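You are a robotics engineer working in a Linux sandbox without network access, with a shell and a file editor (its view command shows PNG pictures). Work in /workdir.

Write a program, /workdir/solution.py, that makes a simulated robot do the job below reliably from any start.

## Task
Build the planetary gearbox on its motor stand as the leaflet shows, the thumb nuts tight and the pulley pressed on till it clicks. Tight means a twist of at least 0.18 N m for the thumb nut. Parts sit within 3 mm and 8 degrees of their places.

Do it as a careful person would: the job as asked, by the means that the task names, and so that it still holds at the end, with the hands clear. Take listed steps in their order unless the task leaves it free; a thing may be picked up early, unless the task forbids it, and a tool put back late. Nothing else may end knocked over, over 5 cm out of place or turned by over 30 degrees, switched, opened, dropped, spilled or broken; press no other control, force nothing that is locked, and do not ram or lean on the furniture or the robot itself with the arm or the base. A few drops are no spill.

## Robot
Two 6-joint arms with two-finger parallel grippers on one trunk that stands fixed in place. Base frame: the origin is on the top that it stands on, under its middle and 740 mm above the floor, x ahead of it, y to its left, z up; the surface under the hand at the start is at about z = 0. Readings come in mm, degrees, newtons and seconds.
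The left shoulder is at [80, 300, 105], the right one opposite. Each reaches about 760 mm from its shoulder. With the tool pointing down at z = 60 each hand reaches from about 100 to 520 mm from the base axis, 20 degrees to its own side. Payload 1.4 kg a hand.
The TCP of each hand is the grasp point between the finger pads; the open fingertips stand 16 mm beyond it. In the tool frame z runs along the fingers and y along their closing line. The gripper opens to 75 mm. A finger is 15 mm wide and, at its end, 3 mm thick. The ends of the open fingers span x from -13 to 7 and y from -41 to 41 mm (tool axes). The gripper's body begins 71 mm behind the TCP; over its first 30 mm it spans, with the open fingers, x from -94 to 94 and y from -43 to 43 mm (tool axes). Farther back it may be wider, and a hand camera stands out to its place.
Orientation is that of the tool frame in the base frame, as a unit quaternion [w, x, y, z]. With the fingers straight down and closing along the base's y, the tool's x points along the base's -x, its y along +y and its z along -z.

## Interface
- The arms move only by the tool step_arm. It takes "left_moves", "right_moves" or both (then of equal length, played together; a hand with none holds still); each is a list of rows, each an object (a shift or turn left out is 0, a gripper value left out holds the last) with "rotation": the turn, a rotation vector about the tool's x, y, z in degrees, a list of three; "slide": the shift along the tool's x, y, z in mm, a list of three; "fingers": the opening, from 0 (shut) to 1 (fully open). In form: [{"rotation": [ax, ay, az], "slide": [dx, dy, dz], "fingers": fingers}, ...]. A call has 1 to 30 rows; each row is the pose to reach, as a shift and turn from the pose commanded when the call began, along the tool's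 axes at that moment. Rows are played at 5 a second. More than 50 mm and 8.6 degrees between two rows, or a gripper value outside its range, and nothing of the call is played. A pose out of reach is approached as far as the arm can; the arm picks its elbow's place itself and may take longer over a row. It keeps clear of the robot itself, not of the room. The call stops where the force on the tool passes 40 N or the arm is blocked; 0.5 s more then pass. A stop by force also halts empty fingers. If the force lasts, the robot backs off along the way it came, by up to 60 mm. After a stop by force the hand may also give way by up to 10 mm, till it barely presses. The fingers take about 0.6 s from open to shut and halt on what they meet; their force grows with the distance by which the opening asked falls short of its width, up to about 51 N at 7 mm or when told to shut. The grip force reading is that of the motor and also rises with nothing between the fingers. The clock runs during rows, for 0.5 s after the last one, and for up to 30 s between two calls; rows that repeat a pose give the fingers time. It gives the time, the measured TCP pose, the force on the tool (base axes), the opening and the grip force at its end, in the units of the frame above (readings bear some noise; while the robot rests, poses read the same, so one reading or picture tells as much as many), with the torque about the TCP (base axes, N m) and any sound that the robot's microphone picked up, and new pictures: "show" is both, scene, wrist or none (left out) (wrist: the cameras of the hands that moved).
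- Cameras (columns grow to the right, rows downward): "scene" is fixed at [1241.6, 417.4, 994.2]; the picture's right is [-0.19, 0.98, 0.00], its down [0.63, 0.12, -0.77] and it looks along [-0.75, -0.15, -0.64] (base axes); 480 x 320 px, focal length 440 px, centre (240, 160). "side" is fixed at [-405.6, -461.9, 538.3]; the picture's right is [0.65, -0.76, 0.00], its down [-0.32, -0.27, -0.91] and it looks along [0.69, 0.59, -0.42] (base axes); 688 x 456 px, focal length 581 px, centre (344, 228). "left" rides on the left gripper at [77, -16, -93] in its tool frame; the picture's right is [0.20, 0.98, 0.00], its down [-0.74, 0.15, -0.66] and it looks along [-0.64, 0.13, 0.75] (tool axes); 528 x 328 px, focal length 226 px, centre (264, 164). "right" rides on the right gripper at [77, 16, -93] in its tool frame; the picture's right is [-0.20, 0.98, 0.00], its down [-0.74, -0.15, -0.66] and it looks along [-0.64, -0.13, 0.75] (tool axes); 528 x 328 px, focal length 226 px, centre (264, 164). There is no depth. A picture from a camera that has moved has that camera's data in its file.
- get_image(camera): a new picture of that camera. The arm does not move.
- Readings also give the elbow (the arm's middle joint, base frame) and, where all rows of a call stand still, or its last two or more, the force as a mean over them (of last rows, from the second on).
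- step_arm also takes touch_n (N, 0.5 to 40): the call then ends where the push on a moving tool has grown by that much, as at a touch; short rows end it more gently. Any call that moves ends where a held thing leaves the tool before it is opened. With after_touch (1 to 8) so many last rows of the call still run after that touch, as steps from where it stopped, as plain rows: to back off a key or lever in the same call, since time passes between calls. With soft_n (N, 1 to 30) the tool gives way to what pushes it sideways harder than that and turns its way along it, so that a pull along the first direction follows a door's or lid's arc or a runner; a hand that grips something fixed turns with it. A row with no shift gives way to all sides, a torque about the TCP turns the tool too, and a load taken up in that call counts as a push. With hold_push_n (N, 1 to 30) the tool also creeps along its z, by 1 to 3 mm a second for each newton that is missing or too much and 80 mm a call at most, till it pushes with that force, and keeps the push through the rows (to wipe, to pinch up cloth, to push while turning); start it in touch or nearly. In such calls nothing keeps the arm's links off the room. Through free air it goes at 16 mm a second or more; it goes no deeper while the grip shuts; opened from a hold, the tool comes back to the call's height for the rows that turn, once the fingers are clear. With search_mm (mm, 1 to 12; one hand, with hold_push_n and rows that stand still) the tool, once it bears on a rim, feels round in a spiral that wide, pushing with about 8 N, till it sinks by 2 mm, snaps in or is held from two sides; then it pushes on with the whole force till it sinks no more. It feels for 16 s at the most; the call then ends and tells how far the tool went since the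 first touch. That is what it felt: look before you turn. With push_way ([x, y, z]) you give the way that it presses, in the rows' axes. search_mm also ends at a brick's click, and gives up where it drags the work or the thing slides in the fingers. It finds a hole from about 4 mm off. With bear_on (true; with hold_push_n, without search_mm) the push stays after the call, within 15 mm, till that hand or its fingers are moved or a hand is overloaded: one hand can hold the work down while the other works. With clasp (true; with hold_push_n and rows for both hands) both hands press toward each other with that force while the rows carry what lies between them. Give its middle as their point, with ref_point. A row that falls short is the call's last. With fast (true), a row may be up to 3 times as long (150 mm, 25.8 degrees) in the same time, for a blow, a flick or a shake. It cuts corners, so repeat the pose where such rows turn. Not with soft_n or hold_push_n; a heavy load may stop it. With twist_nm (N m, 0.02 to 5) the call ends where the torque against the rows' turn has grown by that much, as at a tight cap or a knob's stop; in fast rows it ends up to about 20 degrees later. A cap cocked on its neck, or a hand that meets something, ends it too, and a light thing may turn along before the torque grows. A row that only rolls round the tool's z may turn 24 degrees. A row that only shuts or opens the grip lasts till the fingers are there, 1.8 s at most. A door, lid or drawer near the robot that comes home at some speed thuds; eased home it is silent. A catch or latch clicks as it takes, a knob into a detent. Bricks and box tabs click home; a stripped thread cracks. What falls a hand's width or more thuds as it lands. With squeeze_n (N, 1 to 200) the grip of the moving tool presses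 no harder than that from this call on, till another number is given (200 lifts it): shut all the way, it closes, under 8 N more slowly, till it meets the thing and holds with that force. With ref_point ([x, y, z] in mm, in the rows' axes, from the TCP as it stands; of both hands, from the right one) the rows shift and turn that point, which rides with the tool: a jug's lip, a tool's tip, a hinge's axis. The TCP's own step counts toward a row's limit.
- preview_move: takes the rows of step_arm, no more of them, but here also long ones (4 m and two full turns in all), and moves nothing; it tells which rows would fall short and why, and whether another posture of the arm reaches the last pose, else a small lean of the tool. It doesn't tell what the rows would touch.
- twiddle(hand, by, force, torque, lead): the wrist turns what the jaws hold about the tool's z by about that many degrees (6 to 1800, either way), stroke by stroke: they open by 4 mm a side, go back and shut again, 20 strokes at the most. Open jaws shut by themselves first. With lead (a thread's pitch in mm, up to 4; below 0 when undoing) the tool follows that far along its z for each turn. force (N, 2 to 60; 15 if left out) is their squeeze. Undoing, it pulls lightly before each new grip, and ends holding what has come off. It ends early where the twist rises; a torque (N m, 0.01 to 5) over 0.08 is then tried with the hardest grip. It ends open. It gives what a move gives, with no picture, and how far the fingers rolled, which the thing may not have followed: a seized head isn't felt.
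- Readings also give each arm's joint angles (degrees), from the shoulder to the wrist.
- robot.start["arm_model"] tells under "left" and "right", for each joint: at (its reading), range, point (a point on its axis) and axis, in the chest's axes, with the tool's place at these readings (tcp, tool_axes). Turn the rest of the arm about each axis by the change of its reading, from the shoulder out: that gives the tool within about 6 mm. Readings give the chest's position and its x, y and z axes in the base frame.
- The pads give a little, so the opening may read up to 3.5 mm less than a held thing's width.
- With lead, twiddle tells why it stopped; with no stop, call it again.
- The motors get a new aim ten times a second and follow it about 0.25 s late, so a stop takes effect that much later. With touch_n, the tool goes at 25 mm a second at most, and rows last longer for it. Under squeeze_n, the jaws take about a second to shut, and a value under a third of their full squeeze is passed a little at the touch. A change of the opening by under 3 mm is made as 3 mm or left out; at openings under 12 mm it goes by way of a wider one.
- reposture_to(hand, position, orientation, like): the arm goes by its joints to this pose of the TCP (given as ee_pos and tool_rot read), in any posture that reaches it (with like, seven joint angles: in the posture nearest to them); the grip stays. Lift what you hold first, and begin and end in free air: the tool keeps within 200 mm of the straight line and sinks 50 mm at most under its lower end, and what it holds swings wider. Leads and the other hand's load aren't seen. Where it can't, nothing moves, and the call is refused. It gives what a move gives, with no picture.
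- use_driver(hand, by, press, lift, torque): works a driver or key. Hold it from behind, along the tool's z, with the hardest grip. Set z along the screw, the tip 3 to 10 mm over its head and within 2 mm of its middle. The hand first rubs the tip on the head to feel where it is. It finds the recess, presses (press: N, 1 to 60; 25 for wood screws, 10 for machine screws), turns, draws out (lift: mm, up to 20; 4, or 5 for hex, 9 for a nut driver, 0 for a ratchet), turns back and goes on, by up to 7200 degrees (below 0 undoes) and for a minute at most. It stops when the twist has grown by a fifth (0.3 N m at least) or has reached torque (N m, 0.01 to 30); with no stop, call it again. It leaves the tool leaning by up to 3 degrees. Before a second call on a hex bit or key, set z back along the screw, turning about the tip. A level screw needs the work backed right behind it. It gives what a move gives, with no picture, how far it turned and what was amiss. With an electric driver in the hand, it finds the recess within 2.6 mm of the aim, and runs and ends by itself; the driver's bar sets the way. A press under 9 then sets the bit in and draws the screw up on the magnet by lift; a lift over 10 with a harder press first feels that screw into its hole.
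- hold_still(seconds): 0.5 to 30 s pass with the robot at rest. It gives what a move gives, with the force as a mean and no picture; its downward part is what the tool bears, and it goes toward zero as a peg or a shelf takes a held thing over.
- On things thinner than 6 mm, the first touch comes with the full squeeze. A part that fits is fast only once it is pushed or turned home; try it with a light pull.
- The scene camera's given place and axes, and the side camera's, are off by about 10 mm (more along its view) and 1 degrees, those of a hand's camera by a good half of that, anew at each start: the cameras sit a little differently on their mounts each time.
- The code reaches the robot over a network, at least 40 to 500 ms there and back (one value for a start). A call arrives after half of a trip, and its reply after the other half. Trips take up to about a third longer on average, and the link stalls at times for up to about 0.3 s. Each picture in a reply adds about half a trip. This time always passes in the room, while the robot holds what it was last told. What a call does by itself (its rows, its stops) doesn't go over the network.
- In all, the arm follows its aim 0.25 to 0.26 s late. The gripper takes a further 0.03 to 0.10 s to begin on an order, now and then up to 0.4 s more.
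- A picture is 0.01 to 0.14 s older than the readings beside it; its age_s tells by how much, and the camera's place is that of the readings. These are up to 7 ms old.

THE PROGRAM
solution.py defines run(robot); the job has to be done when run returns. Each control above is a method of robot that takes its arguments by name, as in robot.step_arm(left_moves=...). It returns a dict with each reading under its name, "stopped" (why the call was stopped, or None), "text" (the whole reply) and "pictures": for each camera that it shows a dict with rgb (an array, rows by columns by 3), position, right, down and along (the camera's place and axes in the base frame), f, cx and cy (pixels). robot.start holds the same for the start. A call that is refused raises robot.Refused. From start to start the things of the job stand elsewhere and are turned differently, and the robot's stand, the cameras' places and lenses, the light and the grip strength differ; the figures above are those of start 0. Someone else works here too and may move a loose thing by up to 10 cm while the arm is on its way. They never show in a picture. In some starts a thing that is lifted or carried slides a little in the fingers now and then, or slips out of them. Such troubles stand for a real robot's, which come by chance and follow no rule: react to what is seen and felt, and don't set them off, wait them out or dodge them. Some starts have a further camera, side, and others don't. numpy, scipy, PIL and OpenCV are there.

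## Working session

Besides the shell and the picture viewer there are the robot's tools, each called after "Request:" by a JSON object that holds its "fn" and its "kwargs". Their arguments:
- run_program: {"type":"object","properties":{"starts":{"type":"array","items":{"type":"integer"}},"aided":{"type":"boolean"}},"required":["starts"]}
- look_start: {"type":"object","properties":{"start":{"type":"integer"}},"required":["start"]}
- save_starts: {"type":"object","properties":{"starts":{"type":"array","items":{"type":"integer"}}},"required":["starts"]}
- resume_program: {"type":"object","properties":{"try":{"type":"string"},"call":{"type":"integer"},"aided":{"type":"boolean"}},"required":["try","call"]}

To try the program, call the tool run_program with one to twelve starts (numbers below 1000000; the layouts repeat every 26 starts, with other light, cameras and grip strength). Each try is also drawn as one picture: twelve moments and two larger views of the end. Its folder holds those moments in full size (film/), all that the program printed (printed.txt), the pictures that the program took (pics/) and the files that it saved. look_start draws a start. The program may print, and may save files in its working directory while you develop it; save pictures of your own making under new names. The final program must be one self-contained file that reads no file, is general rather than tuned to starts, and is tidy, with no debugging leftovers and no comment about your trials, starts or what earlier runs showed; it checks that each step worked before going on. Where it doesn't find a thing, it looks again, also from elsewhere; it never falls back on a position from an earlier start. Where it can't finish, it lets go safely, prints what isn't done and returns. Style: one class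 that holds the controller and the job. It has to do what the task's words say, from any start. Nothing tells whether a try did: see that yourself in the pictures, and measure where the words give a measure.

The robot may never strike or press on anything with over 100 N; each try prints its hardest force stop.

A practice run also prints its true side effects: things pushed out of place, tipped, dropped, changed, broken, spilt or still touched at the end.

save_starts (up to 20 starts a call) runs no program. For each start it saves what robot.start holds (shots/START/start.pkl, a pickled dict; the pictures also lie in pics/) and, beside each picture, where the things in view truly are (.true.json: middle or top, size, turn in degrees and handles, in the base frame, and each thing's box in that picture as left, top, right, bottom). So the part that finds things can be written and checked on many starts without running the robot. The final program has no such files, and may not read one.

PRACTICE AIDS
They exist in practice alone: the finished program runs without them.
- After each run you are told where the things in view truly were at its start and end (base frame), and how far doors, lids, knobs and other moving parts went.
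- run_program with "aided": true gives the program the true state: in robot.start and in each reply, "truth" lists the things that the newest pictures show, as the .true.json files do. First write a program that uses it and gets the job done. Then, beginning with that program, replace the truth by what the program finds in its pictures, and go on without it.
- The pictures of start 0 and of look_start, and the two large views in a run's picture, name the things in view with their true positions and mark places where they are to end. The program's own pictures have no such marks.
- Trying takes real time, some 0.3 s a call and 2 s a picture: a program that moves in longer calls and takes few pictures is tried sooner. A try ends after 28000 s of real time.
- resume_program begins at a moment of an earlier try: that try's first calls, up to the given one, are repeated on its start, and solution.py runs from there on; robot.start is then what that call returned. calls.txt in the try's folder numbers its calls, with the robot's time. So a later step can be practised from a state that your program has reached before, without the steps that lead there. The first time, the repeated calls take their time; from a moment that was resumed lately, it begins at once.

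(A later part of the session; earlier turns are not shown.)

```bash
cd /workdir; cat src/e_filter.py src/f_see.py
```

```text
# ---------------------------------------------------------------- the job

SLOTS = 44
CELL = 10.
HOVER = 14.
HANDY = 600.  # up to how far from an arm's foot any part can be gripped
BRIM, OVERHEAD = 20., 290.  # how far things beside the mat may jut over its edge, and how high they mostly are
SEATED = 2.6  # a part that seems no higher than this over its seat is home
# How a part may have shifted unnoticed since it was last seen.
ON_MAT, IN_SEAT = np.diag(spread(2, 2, 0, 0, 0, 3)), np.diag(spread(0.2, 0.2, 0.2, 0.2, 0.2, 2))
GRID = np.stack(np.meshgrid(np.arange(-700, 1000, CELL), np.arange(-1100, 1100, CELL), [0.], indexing='ij'), -1)[:, :, 0]


def cell_of(points):
    cells = np.round((points[..., :2] - GRID[0, 0, :2]) / CELL).astype(int)
    return tuple(np.moveaxis(np.clip(cells, 0, np.array(GRID.shape[:2]) - 1), -1, 0))


class Job:
    """The controller and the job. A step that may be tried anew raises RuntimeError, a vain search LookupError."""

    def __init__(self, robot):
        self.robot = robot
        self.shapes = {kind: build_shape(entry) for kind, entry in catalogue().items()}
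        self.holds = {kind: holds_of(shape) for kind, shape in self.shapes.items()}
        self.covariance = np.zeros((6 * SLOTS, 6 * SLOTS))
        self.troubles = (RuntimeError, ValueError, cv2.error, robot.Refused)
        self.nodes, self.parts, self.built, self.stand, self.seat = [], [], [], None, None
        self.active, self.heard, self.spent, self.node_count, self.heading = None, '', set(), 0, 0.
        self.mat = np.zeros(GRID.shape[:2], bool)
        self.sharpness, self.searched = np.zeros((2,) + self.mat.shape)
        self.off_mat = np.zeros(self.mat.shape)
        self.random = np.random.default_rng(0)
        self.arms = [self.make_arm(side, robot.start) for side in ('left', 'right')]
        self.note(robot.start)

    def make_arm(self, side, start):
        model, chest = start['arm_model'][side], np.array(start['chest position'])
        pivots, axes = np.array(model['point'])[JOINTS] + chest, unit(np.array(model['axis'])[JOINTS])
        low, high = np.array(model['range'])[JOINTS].T
        low[2] = 10
        foot = place(*pivots[0, :2])
        told = inv(self.read_pose(start, side)) @ make_view(start['pictures'][side]).told
        at = np.array(model['at'])[JOINTS]
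        return self.add_node(
            np.eye(4), None, (0.5, 0.5, 0.5, 0.2, 0.2, 0.2), side=side, at=at, q=at, pivots=pivots, axes=axes,
            cross=cross_matrix(axes), low=low, high=high, foot=foot, told=told, mount=told, load=None,
            home=axes_pose(model['tool_axes'], model['tcp'] + chest), command=self.read_pose(start, side),
            mat_colour=np.array([-0.27, -0.16]),
            base=self.add_node(foot, None, (8, 8, 6, 0.3, 0.3, 0.3)),
            wrist=self.add_node(np.eye(4), None, (1.2, 1, 2, 0.4, 0.4, 0.4)),
            zeros=self.add_node(None, None, (1, 0.7, 0.7, 2.5, 2.5, 3.5), angles=np.zeros(6)))

    # -- the filter: every node is a pose relative to its parent, or an arm's joint zeros

    def add_node(self, T, parent, sigmas, **more):
        slot = min(set(range(SLOTS)) - {node.slot for node in self.nodes})
        self.node_count += 1
        node = Record(number=self.node_count, slot=slot, span=slice(6 * slot, 6 * slot + 6), T=T, parent=parent, **more)
        self.nodes.append(node)
        self.reset(node, spread(*sigmas) if T is not None else np.radians(sigmas) ** 2)
        return node

    def reset(self, node, variances):
        self.covariance[node.span] = self.covariance[:, node.span] = 0
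        self.covariance[node.span, node.span] = np.diag(variances)

    def loosen(self, node, *sigmas):
        self.covariance[node.span, node.span] += np.diag(spread(*sigmas))

    def links(self, arm, q):
        return arm.base.T @ inv(arm.foot) @ chain(arm, q + arm.zeros.angles)

    def tool(self, arm, q):
        """Where the tool truly is at the joint readings q."""
        return self.links(arm, q)[..., 5, :, :] @ arm.home @ arm.wrist.T @ arm.T

    def joints(self, arm, goals, q, margin=0.5, **options):
        """The joint readings at which the tool is truly at the goals, and by how much it misses."""
        zeros = arm.zeros.angles
        goals = arm.foot @ inv(arm.base.T) @ goals @ inv(arm.wrist.T @ arm.T)
        q, miss = solve_joints(arm, goals, q + zeros, arm.low + zeros + margin, arm.high + zeros - margin, **options)
        return q - zeros, miss

    def where(self, node):
        if node is None:
            return np.eye(4)
        return self.tool(node, node.q) if node in self.arms else self.where(node.parent) @ node.T

    def twists(self, node):
        """How each of the filter's states moves a node, in the base frame."""
        J = np.zeros((6, 6 * SLOTS)) if node is None or node in self.arms else self.twists(node.parent)
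        if node is not None:
            J[:, node.span] = adjoint(self.where(node))
        if node in self.arms:
            J[:, node.wrist.span] = J[:, node.span]
            J[:, node.base.span] = adjoint(node.base.T)
            J[:, node.zeros.span] = joint_twists(node, self.links(node, node.q), np.zeros(3))
        return J

    def relation(self, frame, node):
        """A node's pose in a frame (or for an arm, in its camera's), and how the states move it there."""
        origin, W = self.where(frame) @ getattr(frame, 'mount', np.eye(4)), self.where(node)
        return inv(origin) @ W, adjoint(inv(W)) @ (self.twists(node) - self.twists(frame))

    def absorb(self, frame, node, measured, info, force=0.):
        """Updates all states by one measurement of a node's pose in a frame."""
        total = np.zeros(6 * SLOTS)
        for _ in range(4):
            T, J = self.relation(frame, node)
            PJ = self.covariance @ J.T
            gain = PJ @ inv(np.eye(6) + info @ J @ PJ)
            steps = (gain @ (force + info @ (gap(T, measured) + J @ total)) - total).reshape(-1, 6)
            total += steps.ravel()
            poses = pose(steps)
            for other in self.nodes:
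                if other.T is None:
                    other.angles = other.angles + np.degrees(steps[other.slot])
                else:
                    other.T = other.T @ poses[other.slot]
            if np.abs(steps).max() < 2:
                break
        self.covariance -= gain @ info @ PJ.T
        self.covariance = (self.covariance + self.covariance.T) / 2

    def anchor(self, node, parent, turn=0.):
        """Hands a node to another parent, or turns it about its axis, keeping what is known of it."""
        W = self.where(node) @ place(yaw=turn)
        F = np.eye(6 * SLOTS)
        F[node.span] = adjoint(inv(W)) @ (self.twists(node) - self.twists(parent))
        self.covariance = F @ self.covariance @ F.T
        node.T, node.parent = inv(self.where(parent)) @ W, parent

    def assume(self, frame, node, T, *sigmas):
        self.absorb(frame, node, T, np.diag(1 / spread(*sigmas)))

    def add_part(self, kind, T, parent=None, sigmas=(150, 150, 0.05, 0.05, 0.05, 10)):
        part = self.add_node(T, parent, sigmas, kind=kind, shape=self.shapes[kind],
                             turn_known=False, sharpest=0., told_apart=0., misses=0, slack=ON_MAT)
        self.parts.append(part)
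        return part

    def forget(self, part):
        self.reset(part, np.zeros(6))
        self.parts.remove(part)
        self.nodes.remove(part)

    def loose(self, kind=None):
        return [part for part in self.parts if part.parent is None and kind in (None, part.kind)]

    # -- seeing

    def picture(self, arm):
        view = make_view(self.robot.get_image(camera=arm.side)['pictures'][arm.side])
        view.read, view.q = arm.read, arm.q
        return view

    def look(self, arm, view=None):
        """Measures all parts that the hand's camera shows and finds new ones; gives those measured."""
        view = view or self.picture(arm)
        view.arm, view.fits = arm, {}
        mask_hand(view, arm.mount, arm.width)
        spheres = np.vstack([self.fixed_spheres(arm), np.column_stack(self.arm_spheres(arm, arm.q))[:4]])
        mask_spheres(view, apply(inv(self.where(arm) @ arm.mount), spheres[:, :3]), spheres[:, 3] + 8)
        view.labels, arm.mat_colour = colour_labels(view, arm.mat_colour)
        if self.built:
            self.follow_gearbox(view)
        camera = self.where(arm) @ arm.mount
        order = sorted(self.parts, key=lambda p: (p is not arm.load,
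                                                  length(gap(camera, self.where(p))[:3]) / p.shape.radius))
        seen = [part for part in order if self.track(view, part)]
        seen += self.discover(view, seen)
        for pair in itertools.combinations(self.loose(), 2):
            first, second = sorted(pair, key=lambda part: (part is self.stand, part.sharpest))
            if first in self.parts and length(gap(first.T, second.T)[:2]) < min(first.shape.radius, second.shape.radius):
                self.forget(first)
        self.chart(view)
        return [part for part in seen if part in self.parts]

    def blockers(self, view, part, T):
        """The parts that may hide some of this one, with their poses in the camera's frame."""
        def cone(shape, pose_):
            middle = apply(pose_, np.array([[0, 0, shape.height / 2]]))[0]
            return unit(middle), np.hypot(shape.radius, shape.height / 2) / length(middle)

        back = inv(self.where(view.arm) @ view.arm.mount)
        way, size = cone(part.shape, T)
        others = [(other.shape, back @ self.where(other)) for other in self.parts if other.slot != part.slot]
        return [(shape, B) for shape, B in others if length(cone(shape, B)[0] - way) < size + cone(shape, B)[1]
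                and length(B[:3, 3]) < length(T[:3, 3]) + shape.radius + part.shape.radius + 60]

    def match(self, view, part):
        """Fits a part's model near where it is expected; None where too little of it is in sight."""
        shape = part.shape
        T, J = self.relation(view.arm, part)
        scale = view.focal / length(T[:3, 3])
        if scale < 0.22 or in_sight(view, apply(T, shape.skin))[0].mean() < 0.2:
            return None
        blockers = self.blockers(view, part, T)
        doubt = J @ self.covariance @ J.T + part.slack + np.diag(spread(0.15, 0.15, 0.15, 0.15, 0.15, 0.15))
        turns = [0.]
        if shape.period and not part.turn_known:
            turns = wrap(np.arange(0, shape.period, max(7.5, 5 / scale)), shape.period)
            doubt[5] = doubt[:, 5] = 0
            doubt[5, 5] = np.radians(6) ** 2
        every = max(1, round(1 / scale))
        G = np.c_[np.eye(2), -T[:2, 3] / T[2, 3]] @ T[:3, :3] * view.focal / T[2, 3]
        scatter = G @ doubt[:3, :3] @ G.T + np.eye(2)
        reach = int(np.clip(3.5 * np.linalg.eigvalsh(scatter)[1] ** 0.5, 4, 45))
        shifts = np.stack(np.meshgrid(*[np.arange(-reach, reach + 1)] * 2), -1)
        unlikely = 0.008 * (shifts @ inv(scatter) * shifts).sum(-1)

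        def edges(A):
            i = contour(shape, A, every)
            i = i[unhidden(view, A, shape.points[i], [(shape, A)] + blockers)]
            return shape.points[i], shape.ways[i], shape.weights[i] * min(1, 0.6 * scale * every)

        trials = []
        for turn in turns:
            points, ways, weights = edges(T @ place(yaw=turn))
            if len(points) >= 20:
                pixels, normals = edge_pixels(view, T @ place(yaw=turn), points, ways)
                scores = shift_scores(view, pixels, normals, weights, reach) - unlikely
                trials.append((scores.max(), turn, shifts.reshape(-1, 2)[scores.argmax()]))
        fits = []
        for _, turn, shift in sorted(trials, key=lambda trial: -trial[0])[:3]:
            R, back = place(yaw=turn), adjoint(place(yaw=-turn))
            fit = Record(T=T @ pose(doubt[:, :3] @ G.T @ inv(scatter) @ shift) @ R)
            for widths in (2.5 * min(1, scale + 0.3), 1.5), (1.1, 0.8):
                model = edges(fit.T)
                if len(model[0]) < 20:
                    break
                fit = fit_edges(view, fit.T, *model, T @ R, inv(back @ doubt @ back.T), widths)
            else:
                skin = shape.skin[unhidden(view, fit.T, shape.skin, blockers)]
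                labels = view.labels[in_sight(view, apply(fit.T, skin))[1]]
                fit.exposed = len(skin) / len(shape.skin)
                fitting = labels != MAT if part.parent else np.isin(labels, [PLAIN] + KINDRED[shape.colour])
                fit.coloured, fit.pure = np.array([fitting.sum(), (labels == shape.colour).sum()]) / max(len(skin), 1)
                fit.turn, fit.scale, fit.points = turn, scale, model[0]
                fit.merit = fit.score - 0.002 * fit.surprise
                fit.good = (fit.score > (0.3 if part.parent else 0.4) and fit.coloured > 0.55
                            and (fit.surprise < 45 or fit.merit > 0.5))
                fits.append(fit)
        best = max(fits, key=lambda f: f.merit, default=None)
        return best if best and best.exposed > 0.15 else None

    def accept(self, view, part, fit):
        """Takes a fit into the filter, allowing for the errors that all its edges share."""
        shape, ray = part.shape, unit(inv(fit.T)[:3, 3])
        blur = (0.15 + 0.12 / fit.scale) / fit.scale
        shared = np.diag([blur] * 3 + [blur / shape.radius] * 3) ** 2
        shared[:3, :3] += np.outer(ray, ray) * (0.8 * blur * length(fit.T[:3, 3]) / shape.radius) ** 2
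        if shape.period and not part.turn_known:
            self.anchor(part, part.parent, fit.turn)
            self.loosen(part, 0, 0, 0, 0, 0, 10)
            needed = 1.25 if shape.radius < 20 else 0.5
            part.turn_known = fit.scale > needed and fit.exposed > 0.6
        soften = inv(np.eye(6) + fit.info @ shared)
        info, force = soften @ fit.info, soften @ fit.force
        T, J = self.relation(view.arm, part)
        pull = force + info @ gap(T, fit.T)

        def evidence(share):
            doubt = J @ self.covariance @ J.T + share * part.slack
            widened = np.eye(6) + info @ doubt
            return pull @ doubt @ inv(widened) @ pull - np.log(np.linalg.det(widened)) - 6 * (share > 0)

        fit.shifted = max((0, 0.03, 0.2, 1, 5), key=evidence)
        self.covariance[part.span, part.span] += fit.shifted * part.slack
        self.absorb(view.arm, part, fit.T, info, force)
        part.sharpest, part.misses = max(part.sharpest, fit.scale * fit.exposed), 0
        part.score = fit.score

    def mistaken(self, view, part, fit):
        """Whether a like kind fits a loose part better, once it shows more sharply than when it was last told apart."""
        if part.parent or part is self.stand or fit.scale * fit.exposed < 1.2 * part.told_apart:
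            return False
        part.told_apart = fit.scale * fit.exposed
        rivals = [self.match(view, Record(**dict(vars(part), shape=shape, turn_known=False)))
                  for shape in self.shapes.values() if shape is not part.shape
                  and shape.colour in KINDRED[part.shape.colour] and 0.75 < shape.radius / part.shape.radius < 1.33]
        return any(f and f.good and f.merit + 0.2 * f.pure > fit.merit + 0.2 * fit.pure + 0.05 for f in rivals)

    def track(self, view, part):
        """Measures a known part; a loose one that is plainly not where it was is forgotten."""
        if part.parent in self.arms and part.parent is not view.arm:
            return False
        fit = view.fits[part.slot] = self.match(view, part)
        if fit and fit.good and self.mistaken(view, part, fit):
            self.trace('MISTAKEN ' + part.kind)
            self.forget(part)
        elif fit and fit.good:
            self.accept(view, part, fit)
            return True
        elif fit and fit.exposed > 0.6 and fit.scale > 0.5 * min(part.sharpest, 1):
            part.misses += 1
            if part.parent is None and part is not self.stand and (fit.scale > 0.8 or part.misses > 1):
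                self.forget(part)
        return False

    def follow_gearbox(self, view):
        """Where the gearbox's top fits badly, tries whether the stand has been dragged, and goes with the best fit."""
        top = [part for part in self.built if part.shape.radius > 50][-1]
        first = self.match(view, top)
        if not first or first.scale < 0.6 or first.exposed < 0.3 or first.merit > 0.5:
            return
        before, covariance, trials = self.stand.T, self.covariance.copy(), []
        self.loosen(self.stand, 10, 10, 0, 0, 0, 4)
        for turn in range(-48, 49, 8):
            self.stand.T = before @ place(yaw=turn)
            fit = self.match(view, top)
            if fit and fit.good and fit.merit > max(first.merit + 0.12, 0.42):
                trials.append((fit, self.stand.T))
        if trials:
            fit, self.stand.T = max(trials, key=lambda trial: trial[0].merit)
            self.trace('DRAGGED %.2f %.2f' % (first.merit, fit.merit), gap(before, self.stand.T))
            self.accept(view, top, fit)
        else:
            self.stand.T, self.covariance = before, covariance

    def blobs(self, view, seen):
        """The patches on the mat that no measured part explains, nearest first."""
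        back = inv(self.where(view.arm) @ view.arm.mount)
        known = outline_mask(view, [apply(back @ self.where(part), part.shape.hull) for part in seen], 2)
        usable, found = view.free & ~known, []
        for mask in [view.labels != MAT] + [view.labels == colour for colour in (RED, ORANGE, YELLOW, BLUE)]:
            mask = np.uint8(mask & usable)
            for outline in cv2.findContours(mask, cv2.RETR_CCOMP, cv2.CHAIN_APPROX_SIMPLE)[0]:
                hull = cv2.convexHull(outline)
                area = cv2.contourArea(hull)
                if not 20 < area < 60000 or cv2.contourArea(outline, True) > 0:
                    continue
                inside = cv2.fillConvexPoly(np.zeros_like(mask), hull, 1)
                around = (cv2.dilate(inside, np.ones((9, 9), np.uint8)) > cv2.dilate(inside, np.ones((5, 5), np.uint8)))
                if (around & usable & (view.labels == MAT)).sum() < 0.5 * around.sum():
                    continue
                shares = np.bincount(view.labels[(inside & mask) > 0], minlength=6) * (0, 0.6, 1, 1, 1, 1)
                moments = cv2.moments(hull)
                middle = np.array([moments['m10'], moments['m01']]) / area
                found.append(Record(colour=shares.argmax(), middle=middle, hull=hull[:, 0], inside=inside > 0))
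        return sorted(found, key=lambda blob: blob.middle[1])

    def discover(self, view, seen):
        """Tries every kind of fitting colour and size on each unexplained patch."""
        new = []
        for blob in self.blobs(view, seen):
            camera = self.where(view.arm) @ view.arm.mount
            rays = unit(np.c_[np.vstack([blob.middle, blob.hull]) - view.centre, [view.focal] * (len(blob.hull) + 1)])
            rays = rays @ camera[:3, :3].T
            if rays[0, 2] > -0.15 or len(self.nodes) >= SLOTS:
                continue
            angle = np.ptp(rays @ unit(np.cross(rays[0], (0, 0, 1))))
            trials = []
            for kind, shape in self.shapes.items():
                distance = (min(shape.height / 2, 30) - camera[2, 3]) / rays[0, 2]
                size = angle * distance / shape.radius / 2
                spot = place(*(camera[:3, 3] + rays[0] * distance)[:2])
                taken = any(length(gap(self.where(p), spot)[:2]) < p.shape.radius for p in seen + new)
                if blob.colour in KINDRED[shape.colour] and 0.6 < size < 1.35 and not taken:
                    doubt = 2 + 0.02 * distance + 0.15 * shape.radius
                    part = self.trial_part(view, kind, spot, doubt)
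                    fit = self.match(view, part)
                    self.forget(part)
                    if fit and fit.good and fit.exposed > 0.6:
                        outline = outline_mask(view, [apply(fit.T, shape.hull[shape.hull[:, 2] <= DECK])]) & view.free
                        overlap = (outline & blob.inside).sum() / (outline | blob.inside).sum()
                        if overlap > np.clip(1 - fit.score, 0.4, 0.55):
                            trials.append((fit.score + overlap + 0.3 * fit.pure, kind, spot, fit))
            if trials:
                new += self.admit(view, *max(trials, key=lambda trial: trial[0])[1:], seen + new)
        return new

    def trial_part(self, view, kind, spot, doubt):
        """A part on the mat about where the camera's ray meets it, however unsure the camera's pose is."""
        part = self.add_part(kind, spot)
        T = self.relation(view.arm, part)[0]
        ray = unit(inv(T)[:3, 3])
        info = np.zeros((6, 6))
        info[:3, :3] = (np.eye(3) - np.outer(ray, ray)) / doubt ** 2
        self.absorb(view.arm, part, T, info)
        return part

    def admit(self, view, kind, spot, fit, seen):
        """Enters a newly found part in place of any unconfirmed one that it overlaps."""
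        if kind == 'stand' and self.stand:
            if self.stand in seen or fit.scale < 0.5:
                return []
            part = self.stand
            fit.turn = wrap(yaw_of(spot) + fit.turn - yaw_of(part.T), 120)
            fit = self.refind_stand(view, spot, fit.turn)
            if not fit:
                return []
        else:
            part = self.add_part(kind, spot)
        self.accept(view, part, fit)
        for other in self.loose():
            if other is not part and other not in seen and other is not self.stand and \
                    length(gap(other.T, part.T)[:2]) < max(other.shape.radius, part.shape.radius) + 8:
                if other.sharpest > 1.5 * fit.scale and not other.misses and kind != 'stand':
                    self.forget(part)
                    return []
                self.forget(other)
        if kind == 'stand':
            self.stand = part
        return [part]

    def refind_stand(self, view, spot, turn):
        """Fits the stand, with all that is on it, at a spot that it has been moved to."""
        before, covariance = self.stand.T, self.covariance.copy()
        self.stand.T = place(*spot[:2, 3], yaw=yaw_of(before) + turn)
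        self.reset(self.stand, spread(15, 15, 0.05, 0.05, 0.05, 8))
        fit = self.match(view, self.stand)
        if fit and fit.good:
            return fit
        self.stand.T, self.covariance = before, covariance
        return None

    def chart(self, view):
        """Notes where the picture shows the mat; the hands keep over it, away from walls and the leaflet."""
        back = inv(self.where(view.arm) @ view.arm.mount)
        cells = apply(back, GRID.reshape(-1, 3)).reshape(GRID.shape)
        shown, pixels = in_sight(view, cells)
        hulls = [apply(back @ self.where(part), part.shape.hull) for part in self.parts]
        shown &= ~outline_mask(view, [h for h in hulls if h[:, 2].min() > 10], 2)[pixels]
        scale = view.focal / length(cells) * shown
        better = (scale > 0.2) & (scale > 0.8 * self.sharpness)
        self.mat[better] = (view.labels[pixels] == MAT)[better]
        self.sharpness = np.maximum(self.sharpness, scale)
        view.free = cv2.erode(np.uint8(view.free), np.ones((25, 25)), borderValue=0) > 0
        self.searched = np.maximum(self.searched, scale * view.free[pixels])
        between_arms = (np.abs(GRID[..., :2] - (120, 0)) < (140, 300)).all(-1)
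        clear = self.mat | (length(GRID) < 90) | (between_arms & (self.sharpness == 0))
        for spot, radius in [(arm.foot, 130) for arm in self.arms] + [(p.T, p.shape.radius + 15) for p in self.loose()]:
            clear |= length(GRID - spot[:3, 3]) < radius
        clear = cv2.morphologyEx(np.uint8(clear), cv2.MORPH_CLOSE, cv2.getStructuringElement(cv2.MORPH_ELLIPSE, (13, 13)))
        outside, inside = (cv2.distanceTransform(mask, cv2.DIST_L2, 5) for mask in (1 - clear, clear))
        self.off_mat = CELL * (outside - inside)
```

```bash
cd /workdir; cat dev/final.py dev/tail_plain.py dev/pack.py dev/body.py; cat dev/devjob.py; ls dev; ls runs/040_start37 | head -40; grep -v '^ ' runs/040_start37/printed.txt | tail -60 | cut -c1-250
```

```text
"""final.py [out]: the sources without their trace lines"""
import sys,glob,re
src=''.join(open(f).read() for f in sorted(glob.glob('/workdir/src/[a-z]_*.py')))
src=''.join(l for l in src.splitlines(True) if not re.match(r'\s*(if [^:]*: )?self\.trace\(',l))
assert 'self.trace(' not in src
open(sys.argv[1] if len(sys.argv)>1 else '/workdir/solution.py','w').write(src)
def run(robot):
    j=Dev(robot); j.t0=time.time()
    try: j.run()
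    except Exception: traceback.print_exc(file=sys.stdout,limit=-3); j.checkpoint('end')
    j.true_stack(); print('END built',len(j.built)-1,'real %.0f'%(time.time()-j.t0))
"""pack.py TAILFILE: solution.py = sources + dev layer + tail"""
import sys,glob,re
src=''.join(open(f).read() for f in sorted(glob.glob('/workdir/src/[a-y]_*.py')))
dev=open('/workdir/dev/devjob.py').read().replace('import lib, ','import sys, ').replace('from lib import *\n','')
open('/workdir/solution.py','w').write(src+'\n'+dev+'\n'+open(sys.argv[1]).read())
import sys; sys.path.insert(0,'/workdir/dev')
from devjob import *
import re
class R: 
    start={}; Refused=Exception
def load(run,st,tag): return Dev(R(),'/workdir/runs/%03d_start%d/ck_%s.pkl'%(run,st,tag))
def data(st,run=33):
    j=load(run,st,'probe'); arm=j.arms[st%2]; P=pickle.load(open('/workdir/runs/%03d_start%d/probe.pkl'%(run,st),'rb'))
    free,pairs=[],[]
    for op,path,text,oq in P:
        m=re.search(r'fall short: row ([\d, ]+) \(row (\d+): ([^;]*);',text)
        n=int(m.group(2))-1 if m else len(path)
        free+=[(op,*q) for q in path[4:n]]
        if m and 'body' in m.group(3) and 'joint' not in m.group(3) and n>5: pairs.append((op,*path[n-1],*path[n]))
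    return j,arm,np.array(free),np.array(pairs)
if __name__=='__main__':
  for st in 0,1:
    j,arm,free,pairs=data(st); print(len(free),len(pairs))
    def dist(q,op):
        c,r=j.arm_spheres(arm,q); f=finger_spheres(round(op))[::3]; c=np.concatenate([c,apply(j.tool(arm,q),f[:,:3])],1); r=np.r_[r,f[:,3]]
        fx=j.fixed_spheres(arm); d=length(c[:,5:,None]-fx[:,:3])-r[5:,None]-fx[:,3]
        d2=length(c[:,10:,None]-c[:,None,:4])-r[10:,None]-32
        return np.c_[d[:,:,:3].min((1,2)),d[:,:,3:3+len(MAST)].min((1,2)),d[:,:,3+len(MAST):].min((1,2)),d2.min((1,2))]
    for op in 14,47,75:
        p=pairs[pairs[:,0]==op]; D=dist((p[:,1:7]+p[:,7:])/2,op)
        for k,name in enumerate(('own','mast','other','upper')):
            i=D.argmin(1)==k
            if i.any(): print(op,name,i.sum(),np.percentile(D[i,k],[0,5,25,50,75,95,100]).round())
import lib, pickle, time, os, traceback, json
from lib import *
np.set_printoptions(precision=2, suppress=True, linewidth=170)
DEG=np.array([1,1,1,57.3,57.3,57.3])
TRUE={'geared carrier plate':('geared plate',7.5),'gearbox cover':('cover',6.5),'thumb nut':('nut',0),'planet carrier':('carrier',7.5),'planet gear':('planet',0),'gearbox motor stand':('stand',10.5),'ring gear':('ring',6.5),'ball bearing':('bearing',0),'sun gear':('sun',0),'output plate':('output plate',7.5)}
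def truth_parts(tr):
    out=[]
    for t in tr:
        n,off=TRUE.get(t['name'],('pulley',0)); T=place(*t['centre'][:2],t['foot_top_z'][0],t['yaw']+(180 if n in('ring','cover','stand') else 15 if n=='planet' else 0))
        out.append((n,T@place(-off),t['tilt']))
    return out
LIMIT=13000
class Spy:
    def __init__(s,robot): s.r=robot; s.start=robot.start; s.Refused=getattr(robot,'Refused',Exception); s.n=0; s.truth=robot.start.get('truth'); s.t=0; s.wait=0; s.tape=os.path.exists('/workdir/dev/TAPE')
    def __getattr__(s,name):
        def f(**k):
            t0=time.time(); r=getattr(s.r,name)(**k); s.n+=1; s.wait+=time.time()-t0
            open('tape.pkl','ab').write(pickle.dumps((s.n,name,k,r))) if s.tape else 0; s.t=r.get('time_s',s.t); s.truth=r.get('truth') or s.truth
            if r.get('pictures'): s.pic=list(r['pictures'].values())[0]
            odd={a:b for a,b in r.items() if b and 'allow a turn' not in a and 'so far' not in a and not a.startswith(('left_','right_','chest','time_s','text','pictures','truth'))}
            if odd: print('   #%d t=%.0f'%(s.n,s.t),name,odd)
            return r
        return f
class Dev(Job):
    looks=0; verbose=False; keep=True
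    def __init__(s,robot,state=None):
        spy=Spy(robot)
        if state is None: Job.__init__(s,spy)
        else:
            s.robot=spy; s.shapes={k:build_shape(v) for k,v in catalogue().items()}
            s.holds={k:holds_of(v) for k,v in s.shapes.items()}
            d=pickle.load(open(state,'rb')); spy.n=d.pop('calls'); s.__dict__.update(d)
            for p in s.parts: p.shape=s.shapes[p.kind]
            s.troubles=(RuntimeError,ValueError,cv2.error,spy.Refused); s.t0=time.time(); s.__dict__.setdefault('seat',getattr(s,'seat_now',None)); s.__dict__.setdefault('heard',''); s.__dict__.setdefault('node_count',1000); s.__dict__.setdefault('active',s.arms[0])
    def dump(s):
        if getattr(s,'part_now',None) not in s.parts: s.part_now=None
        for p in s.parts: p.shape=None
        try: return pickle.dumps({**{k:v for k,v in s.__dict__.items() if k not in('robot','shapes','holds','troubles')},'calls':s.robot.n})
        finally:
            for p in s.parts: p.shape=s.shapes[p.kind]
    def checkpoint(s,tag):
        open('ck_%s.pkl'%tag,'wb').write(s.dump()); print('== %s call %d t=%.0f real %.0f cpu %.0f'%(tag,s.robot.n,s.robot.t,s.robot.wait,time.process_time()),flush=True)
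    def picture(s,arm):
        v=Job.picture(s,arm); v.rgb=s.robot.pic['rgb']; return v
    def accept(s,view,part,fit):
        view.fits[part.slot]=fit; Job.accept(s,view,part,fit)
    def look(s,arm,view=None):
        view=view or s.picture(arm); s.looks+=1
        kinds={p.slot:p.kind for p in s.parts}
        seen=Job.look(s,arm,view); kinds.update({p.slot:p.kind for p in s.parts})
        im=cv2.resize(np.uint8(255*(np.clip(getattr(view,'rgb',view.image),0,255)[:,:,::-1]/255.)**0.75),None,fx=2,fy=2,interpolation=cv2.INTER_CUBIC); txt=[]
        for k,f in view.fits.items():
            if f:
                for x,y in (project(view,apply(f.T,f.points[::2]))+0.5)*2-0.5: cv2.circle(im,(int(x*16),int(y*16)),10,(255,0,255) if f.good else (0,0,255),-1,cv2.LINE_AA,4)
                txt.append((f,kinds.get(k,'?')))
        im=cv2.rotate(im,cv2.ROTATE_180)
        for f,k in txt:
            x,y=np.array(im.shape[1::-1])-2*project(view,f.T[:3,3]); cv2.putText(im,'%s %.2f %.0f'%(k[:4],f.score,f.surprise),(int(x),int(y)+30),0,0.5,(255,255,255) if f.good else (0,0,255),1)
        cv2.putText(im,'%d %s'%(s.looks,arm.side),(5,25),0,0.9,(0,255,255),2)
        os.makedirs('look',exist_ok=True); cv2.imwrite('look/%03d.jpg'%s.looks,im)
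        bad=['%s %.2f c%.2f s%.0f e%.1f x%.1f'%(k,f.score,f.coloured,f.surprise,f.exposed,f.scale) for f,k in txt if not f.good and (s.verbose or f.scale>0.9)]
        if s.verbose: print(' look',s.looks,arm.side[0],arm.q.round(),' '.join('%s%.0f'%(k[:2],100*f.score) for f,k in txt if f.good),'BAD' if bad else '',bad or '')
        elif bad: print('   look',s.looks,'BAD',bad)
        return seen
    def report(s):
        tr=truth_parts(s.robot.truth or []); out=[]
        for p in s.parts:
            W=s.where(p); c=[(length(T[:2,3]-W[:2,3]),T) for n,T,_ in tr if n==p.kind]
            d,T=min(c,key=lambda x:x[0]) if c else (99,None)
            out.append('%s(%d,%d)'%(p.kind[:4],*W[:2,3])+('' if d>60 else '[%.0f %s]'%(d,'%.0f'%wrap(yaw_of(W)-yaw_of(T),p.shape.period) if p.turn_known else '-')))
        print(len(s.parts),' '.join(sorted(out)))

    def trace(s,tag,v=None):
        print('    #%d'%s.robot.n,tag,'' if v is None else v*DEG)
    def grasp(s,plan):
        print('  grasp',plan.part.kind,plan.arm.side,'at',plan.part.T[:2,3].round(),'cost %.1f'%plan.cost,'tilt %.0f'%tilt_of(plan.T@DOWN),'direct',plan.direct,'q',plan.arm.q.round())
        Job.grasp(s,plan); print('    width %.1f'%plan.arm.grip_width,'inhand',gap(inv(plan.T),plan.part.T)*DEG)
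    def true_stack(s):
        tr=truth_parts(s.robot.truth or []); st=[T for n,T,_ in tr if n=='stand']
        if st:
            out=[]
            for n,T,tilt in tr:
                D=inv(st[0])@T
                if n!='stand' and length(D[:2,3])<70: out.append('%s(%.1f %.1f %.1f y%.0f t%.0f)'%(n[:4],*D[:3,3],wrap(yaw_of(D),s.shapes[n].period or 1),tilt))
            print('  TRUE stand',st[0][:2,3],yaw_of(st[0]).round(1),' '.join(out))
    def next_step(s):
        if time.time()-getattr(s,'t0',1e18)>LIMIT: print('TIME'); return False
        ok=Job.next_step(s); s.true_stack(); s.checkpoint('%02d'%(len(s.built)-1) if ok else 'end'); return ok
    def survey(s):
        Job.survey(s); s.report(); s.checkpoint('survey')
    def attempt(s,name,action):
        def f():
            try: action()
            except (ValueError,cv2.error): traceback.print_exc(file=sys.stdout); raise
        return Job.attempt(s,name,f)
    def install(s,seat):
        s.seat_now=seat
        try: Job.install(s,seat)
        except RuntimeError:
            s.fails=getattr(s,'fails',0)+1; s.true_stack(); s.checkpoint('fail%d'%s.fails)
            if time.time()-getattr(s,'t0',1e18)>LIMIT+600: traceback.print_exc(file=sys.stdout,limit=-1); raise TimeoutError
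            raise

    def true_misfit(s,part,seat):
        tr=truth_parts(s.robot.truth or [])
        def near(p):
            W=s.where(p); c=[T for n,T,_ in tr if n==p.kind]
            if not c: return None
            T=min(c,key=lambda T:length(T[:3,3]-W[:3,3]))
            if length(T[:3,3]-W[:3,3])>25: return None
            per=p.shape.period or 0.001; d=yaw_of(W)-yaw_of(T)
            return T@place(yaw=d-wrap(d,per))
        A,B=near(seat.parent),near(part)
        return None if A is None or B is None else (gap(A@seat.T,B)*DEG)[[0,1,2,5]]
    def bring(s,arm,seat):
        s.seat_now=seat; s.part_now=arm.load; Job.bring(s,arm,seat)
    def trace(s,tag,v=None):
        t=s.true_misfit(s.part_now,s.seat_now) if tag in('line up','seen','free','pushed') else None
        if tag.startswith(('stroke ','twists')): t=[(x['centre'],x['yaw'],x['tilt']) for x in s.robot.truth or [] if 'stand' in x['name'] or ('nut' in x['name'] and length(x['centre']-s.where(s.part_now)[:3,3])<25)]
        print('    #%d'%s.robot.n,tag,'' if v is None else v*DEG,'' if t is None or len(t)==0 else 'true %s'%t,flush=True)
def tape(run):
    f=open('/workdir/runs/%s/tape.pkl'%run,'rb'); out=[]
    while True:
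        try: out.append(pickle.load(f))
        except EOFError: return out

def resume(robot,table):
    st=int(os.getcwd().split('start')[-1])
    if st in table:
        j=Dev(robot,'/workdir/runs/%03d_start%d/ck_%s.pkl'%(table[st][0],st,table[st][1]))
        if not hasattr(j,'built'): j.built=[j.stand]+[p for p in j.parts if p.parent is j.stand]
    else:
        j=Dev(robot); j.wake(); j.survey(); j.report(); j.checkpoint('survey')
    return j
__pycache__
base.py
body.py
bodyfit.py
chartpic.py
devjob.py
dims.json
draw.pkl
ed.py
errfit.py
errs.py
final.py
finger.npy
fitdims.py
fitfinger.py
gamma.py
gamma2.py
geo.pkl
geo2.pkl
geo3.pkl
hand.py
initgeo.py
kin.pkl
lib.py
make.sh
mock.py
models.py
nuts.py
pack.py
replay.py
sheet.py
showfit.py
stiff.py
sweeps.py
tail_040.py
tail_full.py
tail_plain.py
tail_probe.py
tail_rake.py
tail_seek.py
tail_sq.py
vis.py
calls.txt
ck_01.pkl
ck_02.pkl
ck_03.pkl
ck_04.pkl
ck_05.pkl
ck_06.pkl
ck_07.pkl
ck_08.pkl
ck_09.pkl
ck_10.pkl
ck_11.pkl
ck_12.pkl
ck_13.pkl
ck_14.pkl
ck_15.pkl
ck_16.pkl
ck_end.pkl
ck_fail1.pkl
ck_fail2.pkl
ck_fail3.pkl
ck_fail4.pkl
ck_fail5.pkl
ck_fail6.pkl
ck_fail7.pkl
ck_fail8.pkl
ck_survey.pkl
film
film.png
look
pics
printed.txt
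solution.py
20 bear(294,-78)[12 -] carr(280,361)[7 -1] carr(312,580)[4 -1] cove(455,-184)[14 -0] gear(187,307)[8 -1] nut(0,-195) nut(335,-320) nut(460,-438) outp(188,501)[5 -1] plan(103,-184)[13 -] plan(132,21)[11 -] plan(175,-132)[12 -] plan(223,-68)[12 -] plan
== survey call 22 t=58 real 44 cpu 12
== 01 call 47 t=118 real 96 cpu 19
== 02 call 76 t=189 real 159 cpu 25
== 03 call 102 t=253 real 219 cpu 30
== 04 call 128 t=317 real 287 cpu 37
== 05 call 155 t=382 real 417 cpu 44
== 06 call 186 t=464 real 634 cpu 52
== 07 call 209 t=518 real 761 cpu 58
== 08 call 238 t=606 real 987 cpu 69
== 09 call 261 t=662 real 1144 cpu 73
== 10 call 285 t=722 real 1300 cpu 79
== 11 call 319 t=810 real 1630 cpu 91
== 12 call 353 t=909 real 2358 cpu 101
== 13 call 380 t=976 real 2536 cpu 108
== 14 call 407 t=1041 real 2697 cpu 113
== 15 call 506 t=1263 real 4014 cpu 135
== 16 call 606 t=1485 real 5893 cpu 156
== fail1 call 618 t=1517 real 5924 cpu 158
Step 17 (nut): the hand does not settle over the nut.
== fail2 call 622 t=1523 real 5930 cpu 159
Step 17 (nut): the arm was stopped: None.
Step 17 (nut): the arm was stopped: None.
== fail3 call 625 t=1531 real 5937 cpu 160
Step 17 (nut): the arm was stopped: None.
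== fail4 call 638 t=1559 real 5966 cpu 162
Step 17 (nut): the arm was stopped: None.
== fail5 call 642 t=1569 real 5975 cpu 163
Step 17 (nut): the arm was stopped: None.
== fail6 call 658 t=1608 real 6012 cpu 166
Step 17 (nut): the arm was stopped: None.
Step 17 (nut): the arm was stopped: None.
== fail7 call 671 t=1638 real 6042 cpu 168
Step 17 (nut): the hand does not settle over the nut.
== fail8 call 675 t=1648 real 6050 cpu 170
Step 17 (nut): the arm was stopped: None.
== end call 678 t=1652 real 6055 cpu 170
Not done: nut, bearing, pulley.
END built 16 real 6258
```

```bash
cd /workdir; sed -n '/== 16 call/,$p' runs/040_start37/printed.txt | cut -c1-330; sed -n '606,680p' runs/040_start37/calls.txt | cut -c1-200 | head -30
```

```text
== 16 call 606 t=1485 real 5893 cpu 156
    #614 settle [-4.77 -3.35  0.1   0.75 -1.62  0.22] 
    #616 settle [-5.17 -2.33  0.05  0.35 -1.2  -0.16] 
    #618 settle [-4.4  -2.58 -0.13  0.52 -1.22  2.39] 
  TRUE stand [334.25  67.91] 120.0 carr(-1.2 0.7 79.0 y-60 t0) sun(-0.7 0.7 61.0 y-1 t0) plan(-30.7 0.7 61.0 y14 t0) plan(14.4 -25.3 61.0 y-14 t0) plan(14.4 -25.3 84.0 y-15 t0) ring(-0.4 1.1 56.0 y0 t0) gear(-0.9 0.2 75.0 y-60 t0) carr(-0.4 0.2 56.0 y-60 t0) plan(14.3 26.7 61.0 y-13 t0) plan(-30.7 0.7 84.0 y-15 t0) plan(14.3 26.
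== fail1 call 618 t=1517 real 5924 cpu 158
Step 17 (nut): the hand does not settle over the nut.
   #622 t=1523 step_arm {'right hand out of reach, approached as far as the arm can': "row 3 (row 3: the arm would meet the robot's body; short by 5.0 mm and 5.0 degrees)"}
  TRUE stand [334.25  67.91] 120.0 carr(-1.2 0.7 79.0 y-60 t0) sun(-0.7 0.7 61.0 y-1 t0) plan(-30.7 0.7 61.0 y14 t0) plan(14.4 -25.3 61.0 y-14 t0) plan(14.4 -25.3 84.0 y-15 t0) ring(-0.4 1.1 56.0 y0 t0) gear(-0.9 0.2 75.0 y-60 t0) carr(-0.4 0.2 56.0 y-60 t0) plan(14.3 26.7 61.0 y-13 t0) plan(-30.7 0.7 84.0 y-15 t0) plan(14.3 26.
== fail2 call 622 t=1523 real 5930 cpu 159
Step 17 (nut): the arm was stopped: None.
   #623 t=1525 step_arm {'right hand out of reach, approached as far as the arm can': "row 1 (row 1: the arm can't take that pose from this posture; short by 0.0 mm and 4.0 degrees)"}
   #624 t=1526 step_arm {'right hand out of reach, approached as far as the arm can': "row 1 (row 1: the arm would meet the robot's body; short by 7.0 mm and 1.0 degrees)"}
Step 17 (nut): the arm was stopped: None.
   #625 t=1531 step_arm {'right hand out of reach, approached as far as the arm can': "row 17 (row 17: the arm would meet the robot's body; short by 8.0 mm and 2.0 degrees)"}
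  TRUE stand [334.25  67.91] 120.0 carr(-1.2 0.7 79.0 y-60 t0) sun(-0.7 0.7 61.0 y-1 t0) plan(-30.7 0.7 61.0 y14 t0) plan(14.4 -25.3 61.0 y-14 t0) plan(14.4 -25.3 84.0 y-15 t0) ring(-0.4 1.1 56.0 y0 t0) gear(-0.9 0.2 75.0 y-60 t0) carr(-0.4 0.2 56.0 y-60 t0) plan(14.3 26.7 61.0 y-13 t0) plan(-30.7 0.7 84.0 y-15 t0) plan(14.3 26.
== fail3 call 625 t=1531 real 5937 cpu 160
Step 17 (nut): the arm was stopped: None.
    #635 settle [-5.3  -3.51  0.68  0.78 -1.37 -0.15] 
    #637 settle [-4.82 -3.54  0.37  0.89 -1.25  0.15] 
   #638 t=1559 step_arm {'right hand out of reach, approached as far as the arm can': "row 3 (row 3: the arm would meet the robot's body; short by 10.0 mm and 5.0 degrees)"}
  TRUE stand [334.25  67.91] 120.0 carr(-1.2 0.7 79.0 y-60 t0) sun(-0.7 0.7 61.0 y-1 t0) plan(-30.7 0.7 61.0 y14 t0) plan(14.4 -25.3 61.0 y-14 t0) plan(14.4 -25.3 84.0 y-15 t0) ring(-0.4 1.1 56.0 y0 t0) gear(-0.9 0.2 75.0 y-60 t0) carr(-0.4 0.2 56.0 y-60 t0) plan(14.3 26.7 61.0 y-13 t0) plan(-30.7 0.7 84.0 y-15 t0) plan(14.3 26.
== fail4 call 638 t=1559 real 5966 cpu 162
Step 17 (nut): the arm was stopped: None.
   #642 t=1569 step_arm {'right hand out of reach, approached as far as the arm can': "row 20 (row 20: the arm would meet the robot's body; short by 9.0 mm and 2.0 degrees)"}
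  TRUE stand [334.25  67.91] 120.0 carr(-1.2 0.7 79.0 y-60 t0) sun(-0.7 0.7 61.0 y-1 t0) plan(-30.7 0.7 61.0 y14 t0) plan(14.4 -25.3 61.0 y-14 t0) plan(14.4 -25.3 84.0 y-15 t0) ring(-0.4 1.1 56.0 y0 t0) gear(-0.9 0.2 75.0 y-60 t0) carr(-0.4 0.2 56.0 y-60 t0) plan(14.3 26.7 61.0 y-13 t0) plan(-30.7 0.7 84.0 y-15 t0) plan(14.3 26.
== fail5 call 642 t=1569 real 5975 cpu 163
Step 17 (nut): the arm was stopped: None.
    #652 settle [-3.19 -2.4   0.44  0.41 -1.03 -0.23] 
    #654 settle [-3.6  -2.19 -0.35  0.74 -0.82 -0.84] 
    #656 settle [-2.64 -2.71 -0.43  0.38 -0.49 -0.24] 
  grasp nut right at [   3. -198.] cost 14.6 tilt 10 direct True q [121. -36. 147.  57.  80. -46.]
   #658 t=1608 step_arm {'right hand out of reach, approached as far as the arm can': "row 2 (row 2: the arm would meet the robot's body; short by 4.0 mm and 2.0 degrees)"}
  TRUE stand [334.25  67.91] 120.0 carr(-1.2 0.7 79.0 y-60 t0) sun(-0.7 0.7 61.0 y-1 t0) plan(-30.7 0.7 61.0 y14 t0) plan(14.4 -25.3 61.0 y-14 t0) plan(14.4 -25.3 84.0 y-15 t0) ring(-0.4 1.1 56.0 y0 t0) gear(-0.9 0.2 75.0 y-60 t0) carr(-0.4 0.2 56.0 y-60 t0) plan(14.3 26.7 61.0 y-13 t0) plan(-30.7 0.7 84.0 y-15 t0) plan(14.3 26.
== fail6 call 658 t=1608 real 6012 cpu 166
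Step 17 (nut): the arm was stopped: None.
   #660 t=1610 step_arm {'right hand out of reach, approached as far as the arm can': "row 2 (row 2: the arm would meet the robot's body; short by 5.0 mm and 3.0 degrees)"}
Step 17 (nut): the arm was stopped: None.
    #667 settle [14.1   2.    8.56 -0.14  4.18 -0.25] 
    #669 settle [10.55  1.03  6.73 -0.03  3.08  0.18] 
    #671 settle [ 5.93  0.75  4.03 -0.13  2.02 -0.17] 
  TRUE stand [334.25  67.91] 120.0 carr(-1.2 0.7 79.0 y-60 t0) sun(-0.7 0.7 61.0 y-1 t0) plan(-30.7 0.7 61.0 y14 t0) plan(14.4 -25.3 61.0 y-14 t0) plan(14.4 -25.3 84.0 y-15 t0) ring(-0.4 1.1 56.0 y0 t0) gear(-0.9 0.2 75.0 y-60 t0) carr(-0.4 0.2 56.0 y-60 t0) plan(14.3 26.7 61.0 y-13 t0) plan(-30.7 0.7 84.0 y-15 t0) plan(14.3 26.
== fail7 call 671 t=1638 real 6042 cpu 168
Step 17 (nut): the hand does not settle over the nut.
   #675 t=1648 step_arm {'right hand out of reach, approached as far as the arm can': "row 13 (row 13: the arm would meet the robot's body; short by 23.0 mm and 8.0 degrees)"}
  TRUE stand [334.25  67.91] 120.0 carr(-1.2 0.7 79.0 y-60 t0) sun(-0.7 0.7 61.0 y-1 t0) plan(-30.7 0.7 61.0 y14 t0) plan(14.4 -25.3 61.0 y-14 t0) plan(14.4 -25.3 84.0 y-15 t0) ring(-0.4 1.1 56.0 y0 t0) gear(-0.9 0.2 75.0 y-60 t0) carr(-0.4 0.2 56.0 y-60 t0) plan(14.3 26.7 61.0 y-13 t0) plan(-30.7 0.7 84.0 y-15 t0) plan(14.3 26.
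== fail8 call 675 t=1648 real 6050 cpu 170
Step 17 (nut): the arm was stopped: None.
  TRUE stand [334.25  67.91] 120.0 carr(-1.2 0.7 79.0 y-60 t0) sun(-0.7 0.7 61.0 y-1 t0) plan(-30.7 0.7 61.0 y14 t0) plan(14.4 -25.3 61.0 y-14 t0) plan(14.4 -25.3 84.0 y-15 t0) ring(-0.4 1.1 56.0 y0 t0) gear(-0.9 0.2 75.0 y-60 t0) carr(-0.4 0.2 56.0 y-60 t0) plan(14.3 26.7 61.0 y-13 t0) plan(-30.7 0.7 84.0 y-15 t0) plan(14.3 26.
== end call 678 t=1652 real 6055 cpu 170
Not done: nut, bearing, pulley.
  TRUE stand [334.25  67.91] 120.0 carr(-1.2 0.7 79.0 y-60 t0) sun(-0.7 0.7 61.0 y-1 t0) plan(-30.7 0.7 61.0 y14 t0) plan(14.4 -25.3 61.0 y-14 t0) plan(14.4 -25.3 84.0 y-15 t0) ring(-0.4 1.1 56.0 y0 t0) gear(-0.9 0.2 75.0 y-60 t0) carr(-0.4 0.2 56.0 y-60 t0) plan(14.3 26.7 61.0 y-13 t0) plan(-30.7 0.7 84.0 y-15 t0) plan(14.3 26.
END built 16 real 6258
606 1485.1 s step_arm
607 1488.5 s step_arm
608 1494.9 s step_arm
609 1496.4 s step_arm
610 1496.8 s get_image
611 1500.7 s step_arm
612 1501.1 s get_image
613 1505.3 s step_arm
614 1505.7 s get_image
615 1510.6 s step_arm
616 1511.0 s get_image
617 1516.7 s step_arm
618 1517.2 s get_image
619 1518.8 s step_arm
620 1520.3 s step_arm
621 1520.7 s get_image
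622 1523.1 s step_arm
623 1524.9 s step_arm
624 1526.0 s step_arm
625 1531.2 s step_arm
626 1532.5 s step_arm
627 1534.0 s step_arm
628 1534.5 s get_image
629 1541.3 s step_arm
630 1542.8 s step_arm
631 1543.2 s get_image
632 1547.1 s step_arm
633 1547.6 s get_image
634 1551.7 s step_arm
635 1552.2 s get_image
```

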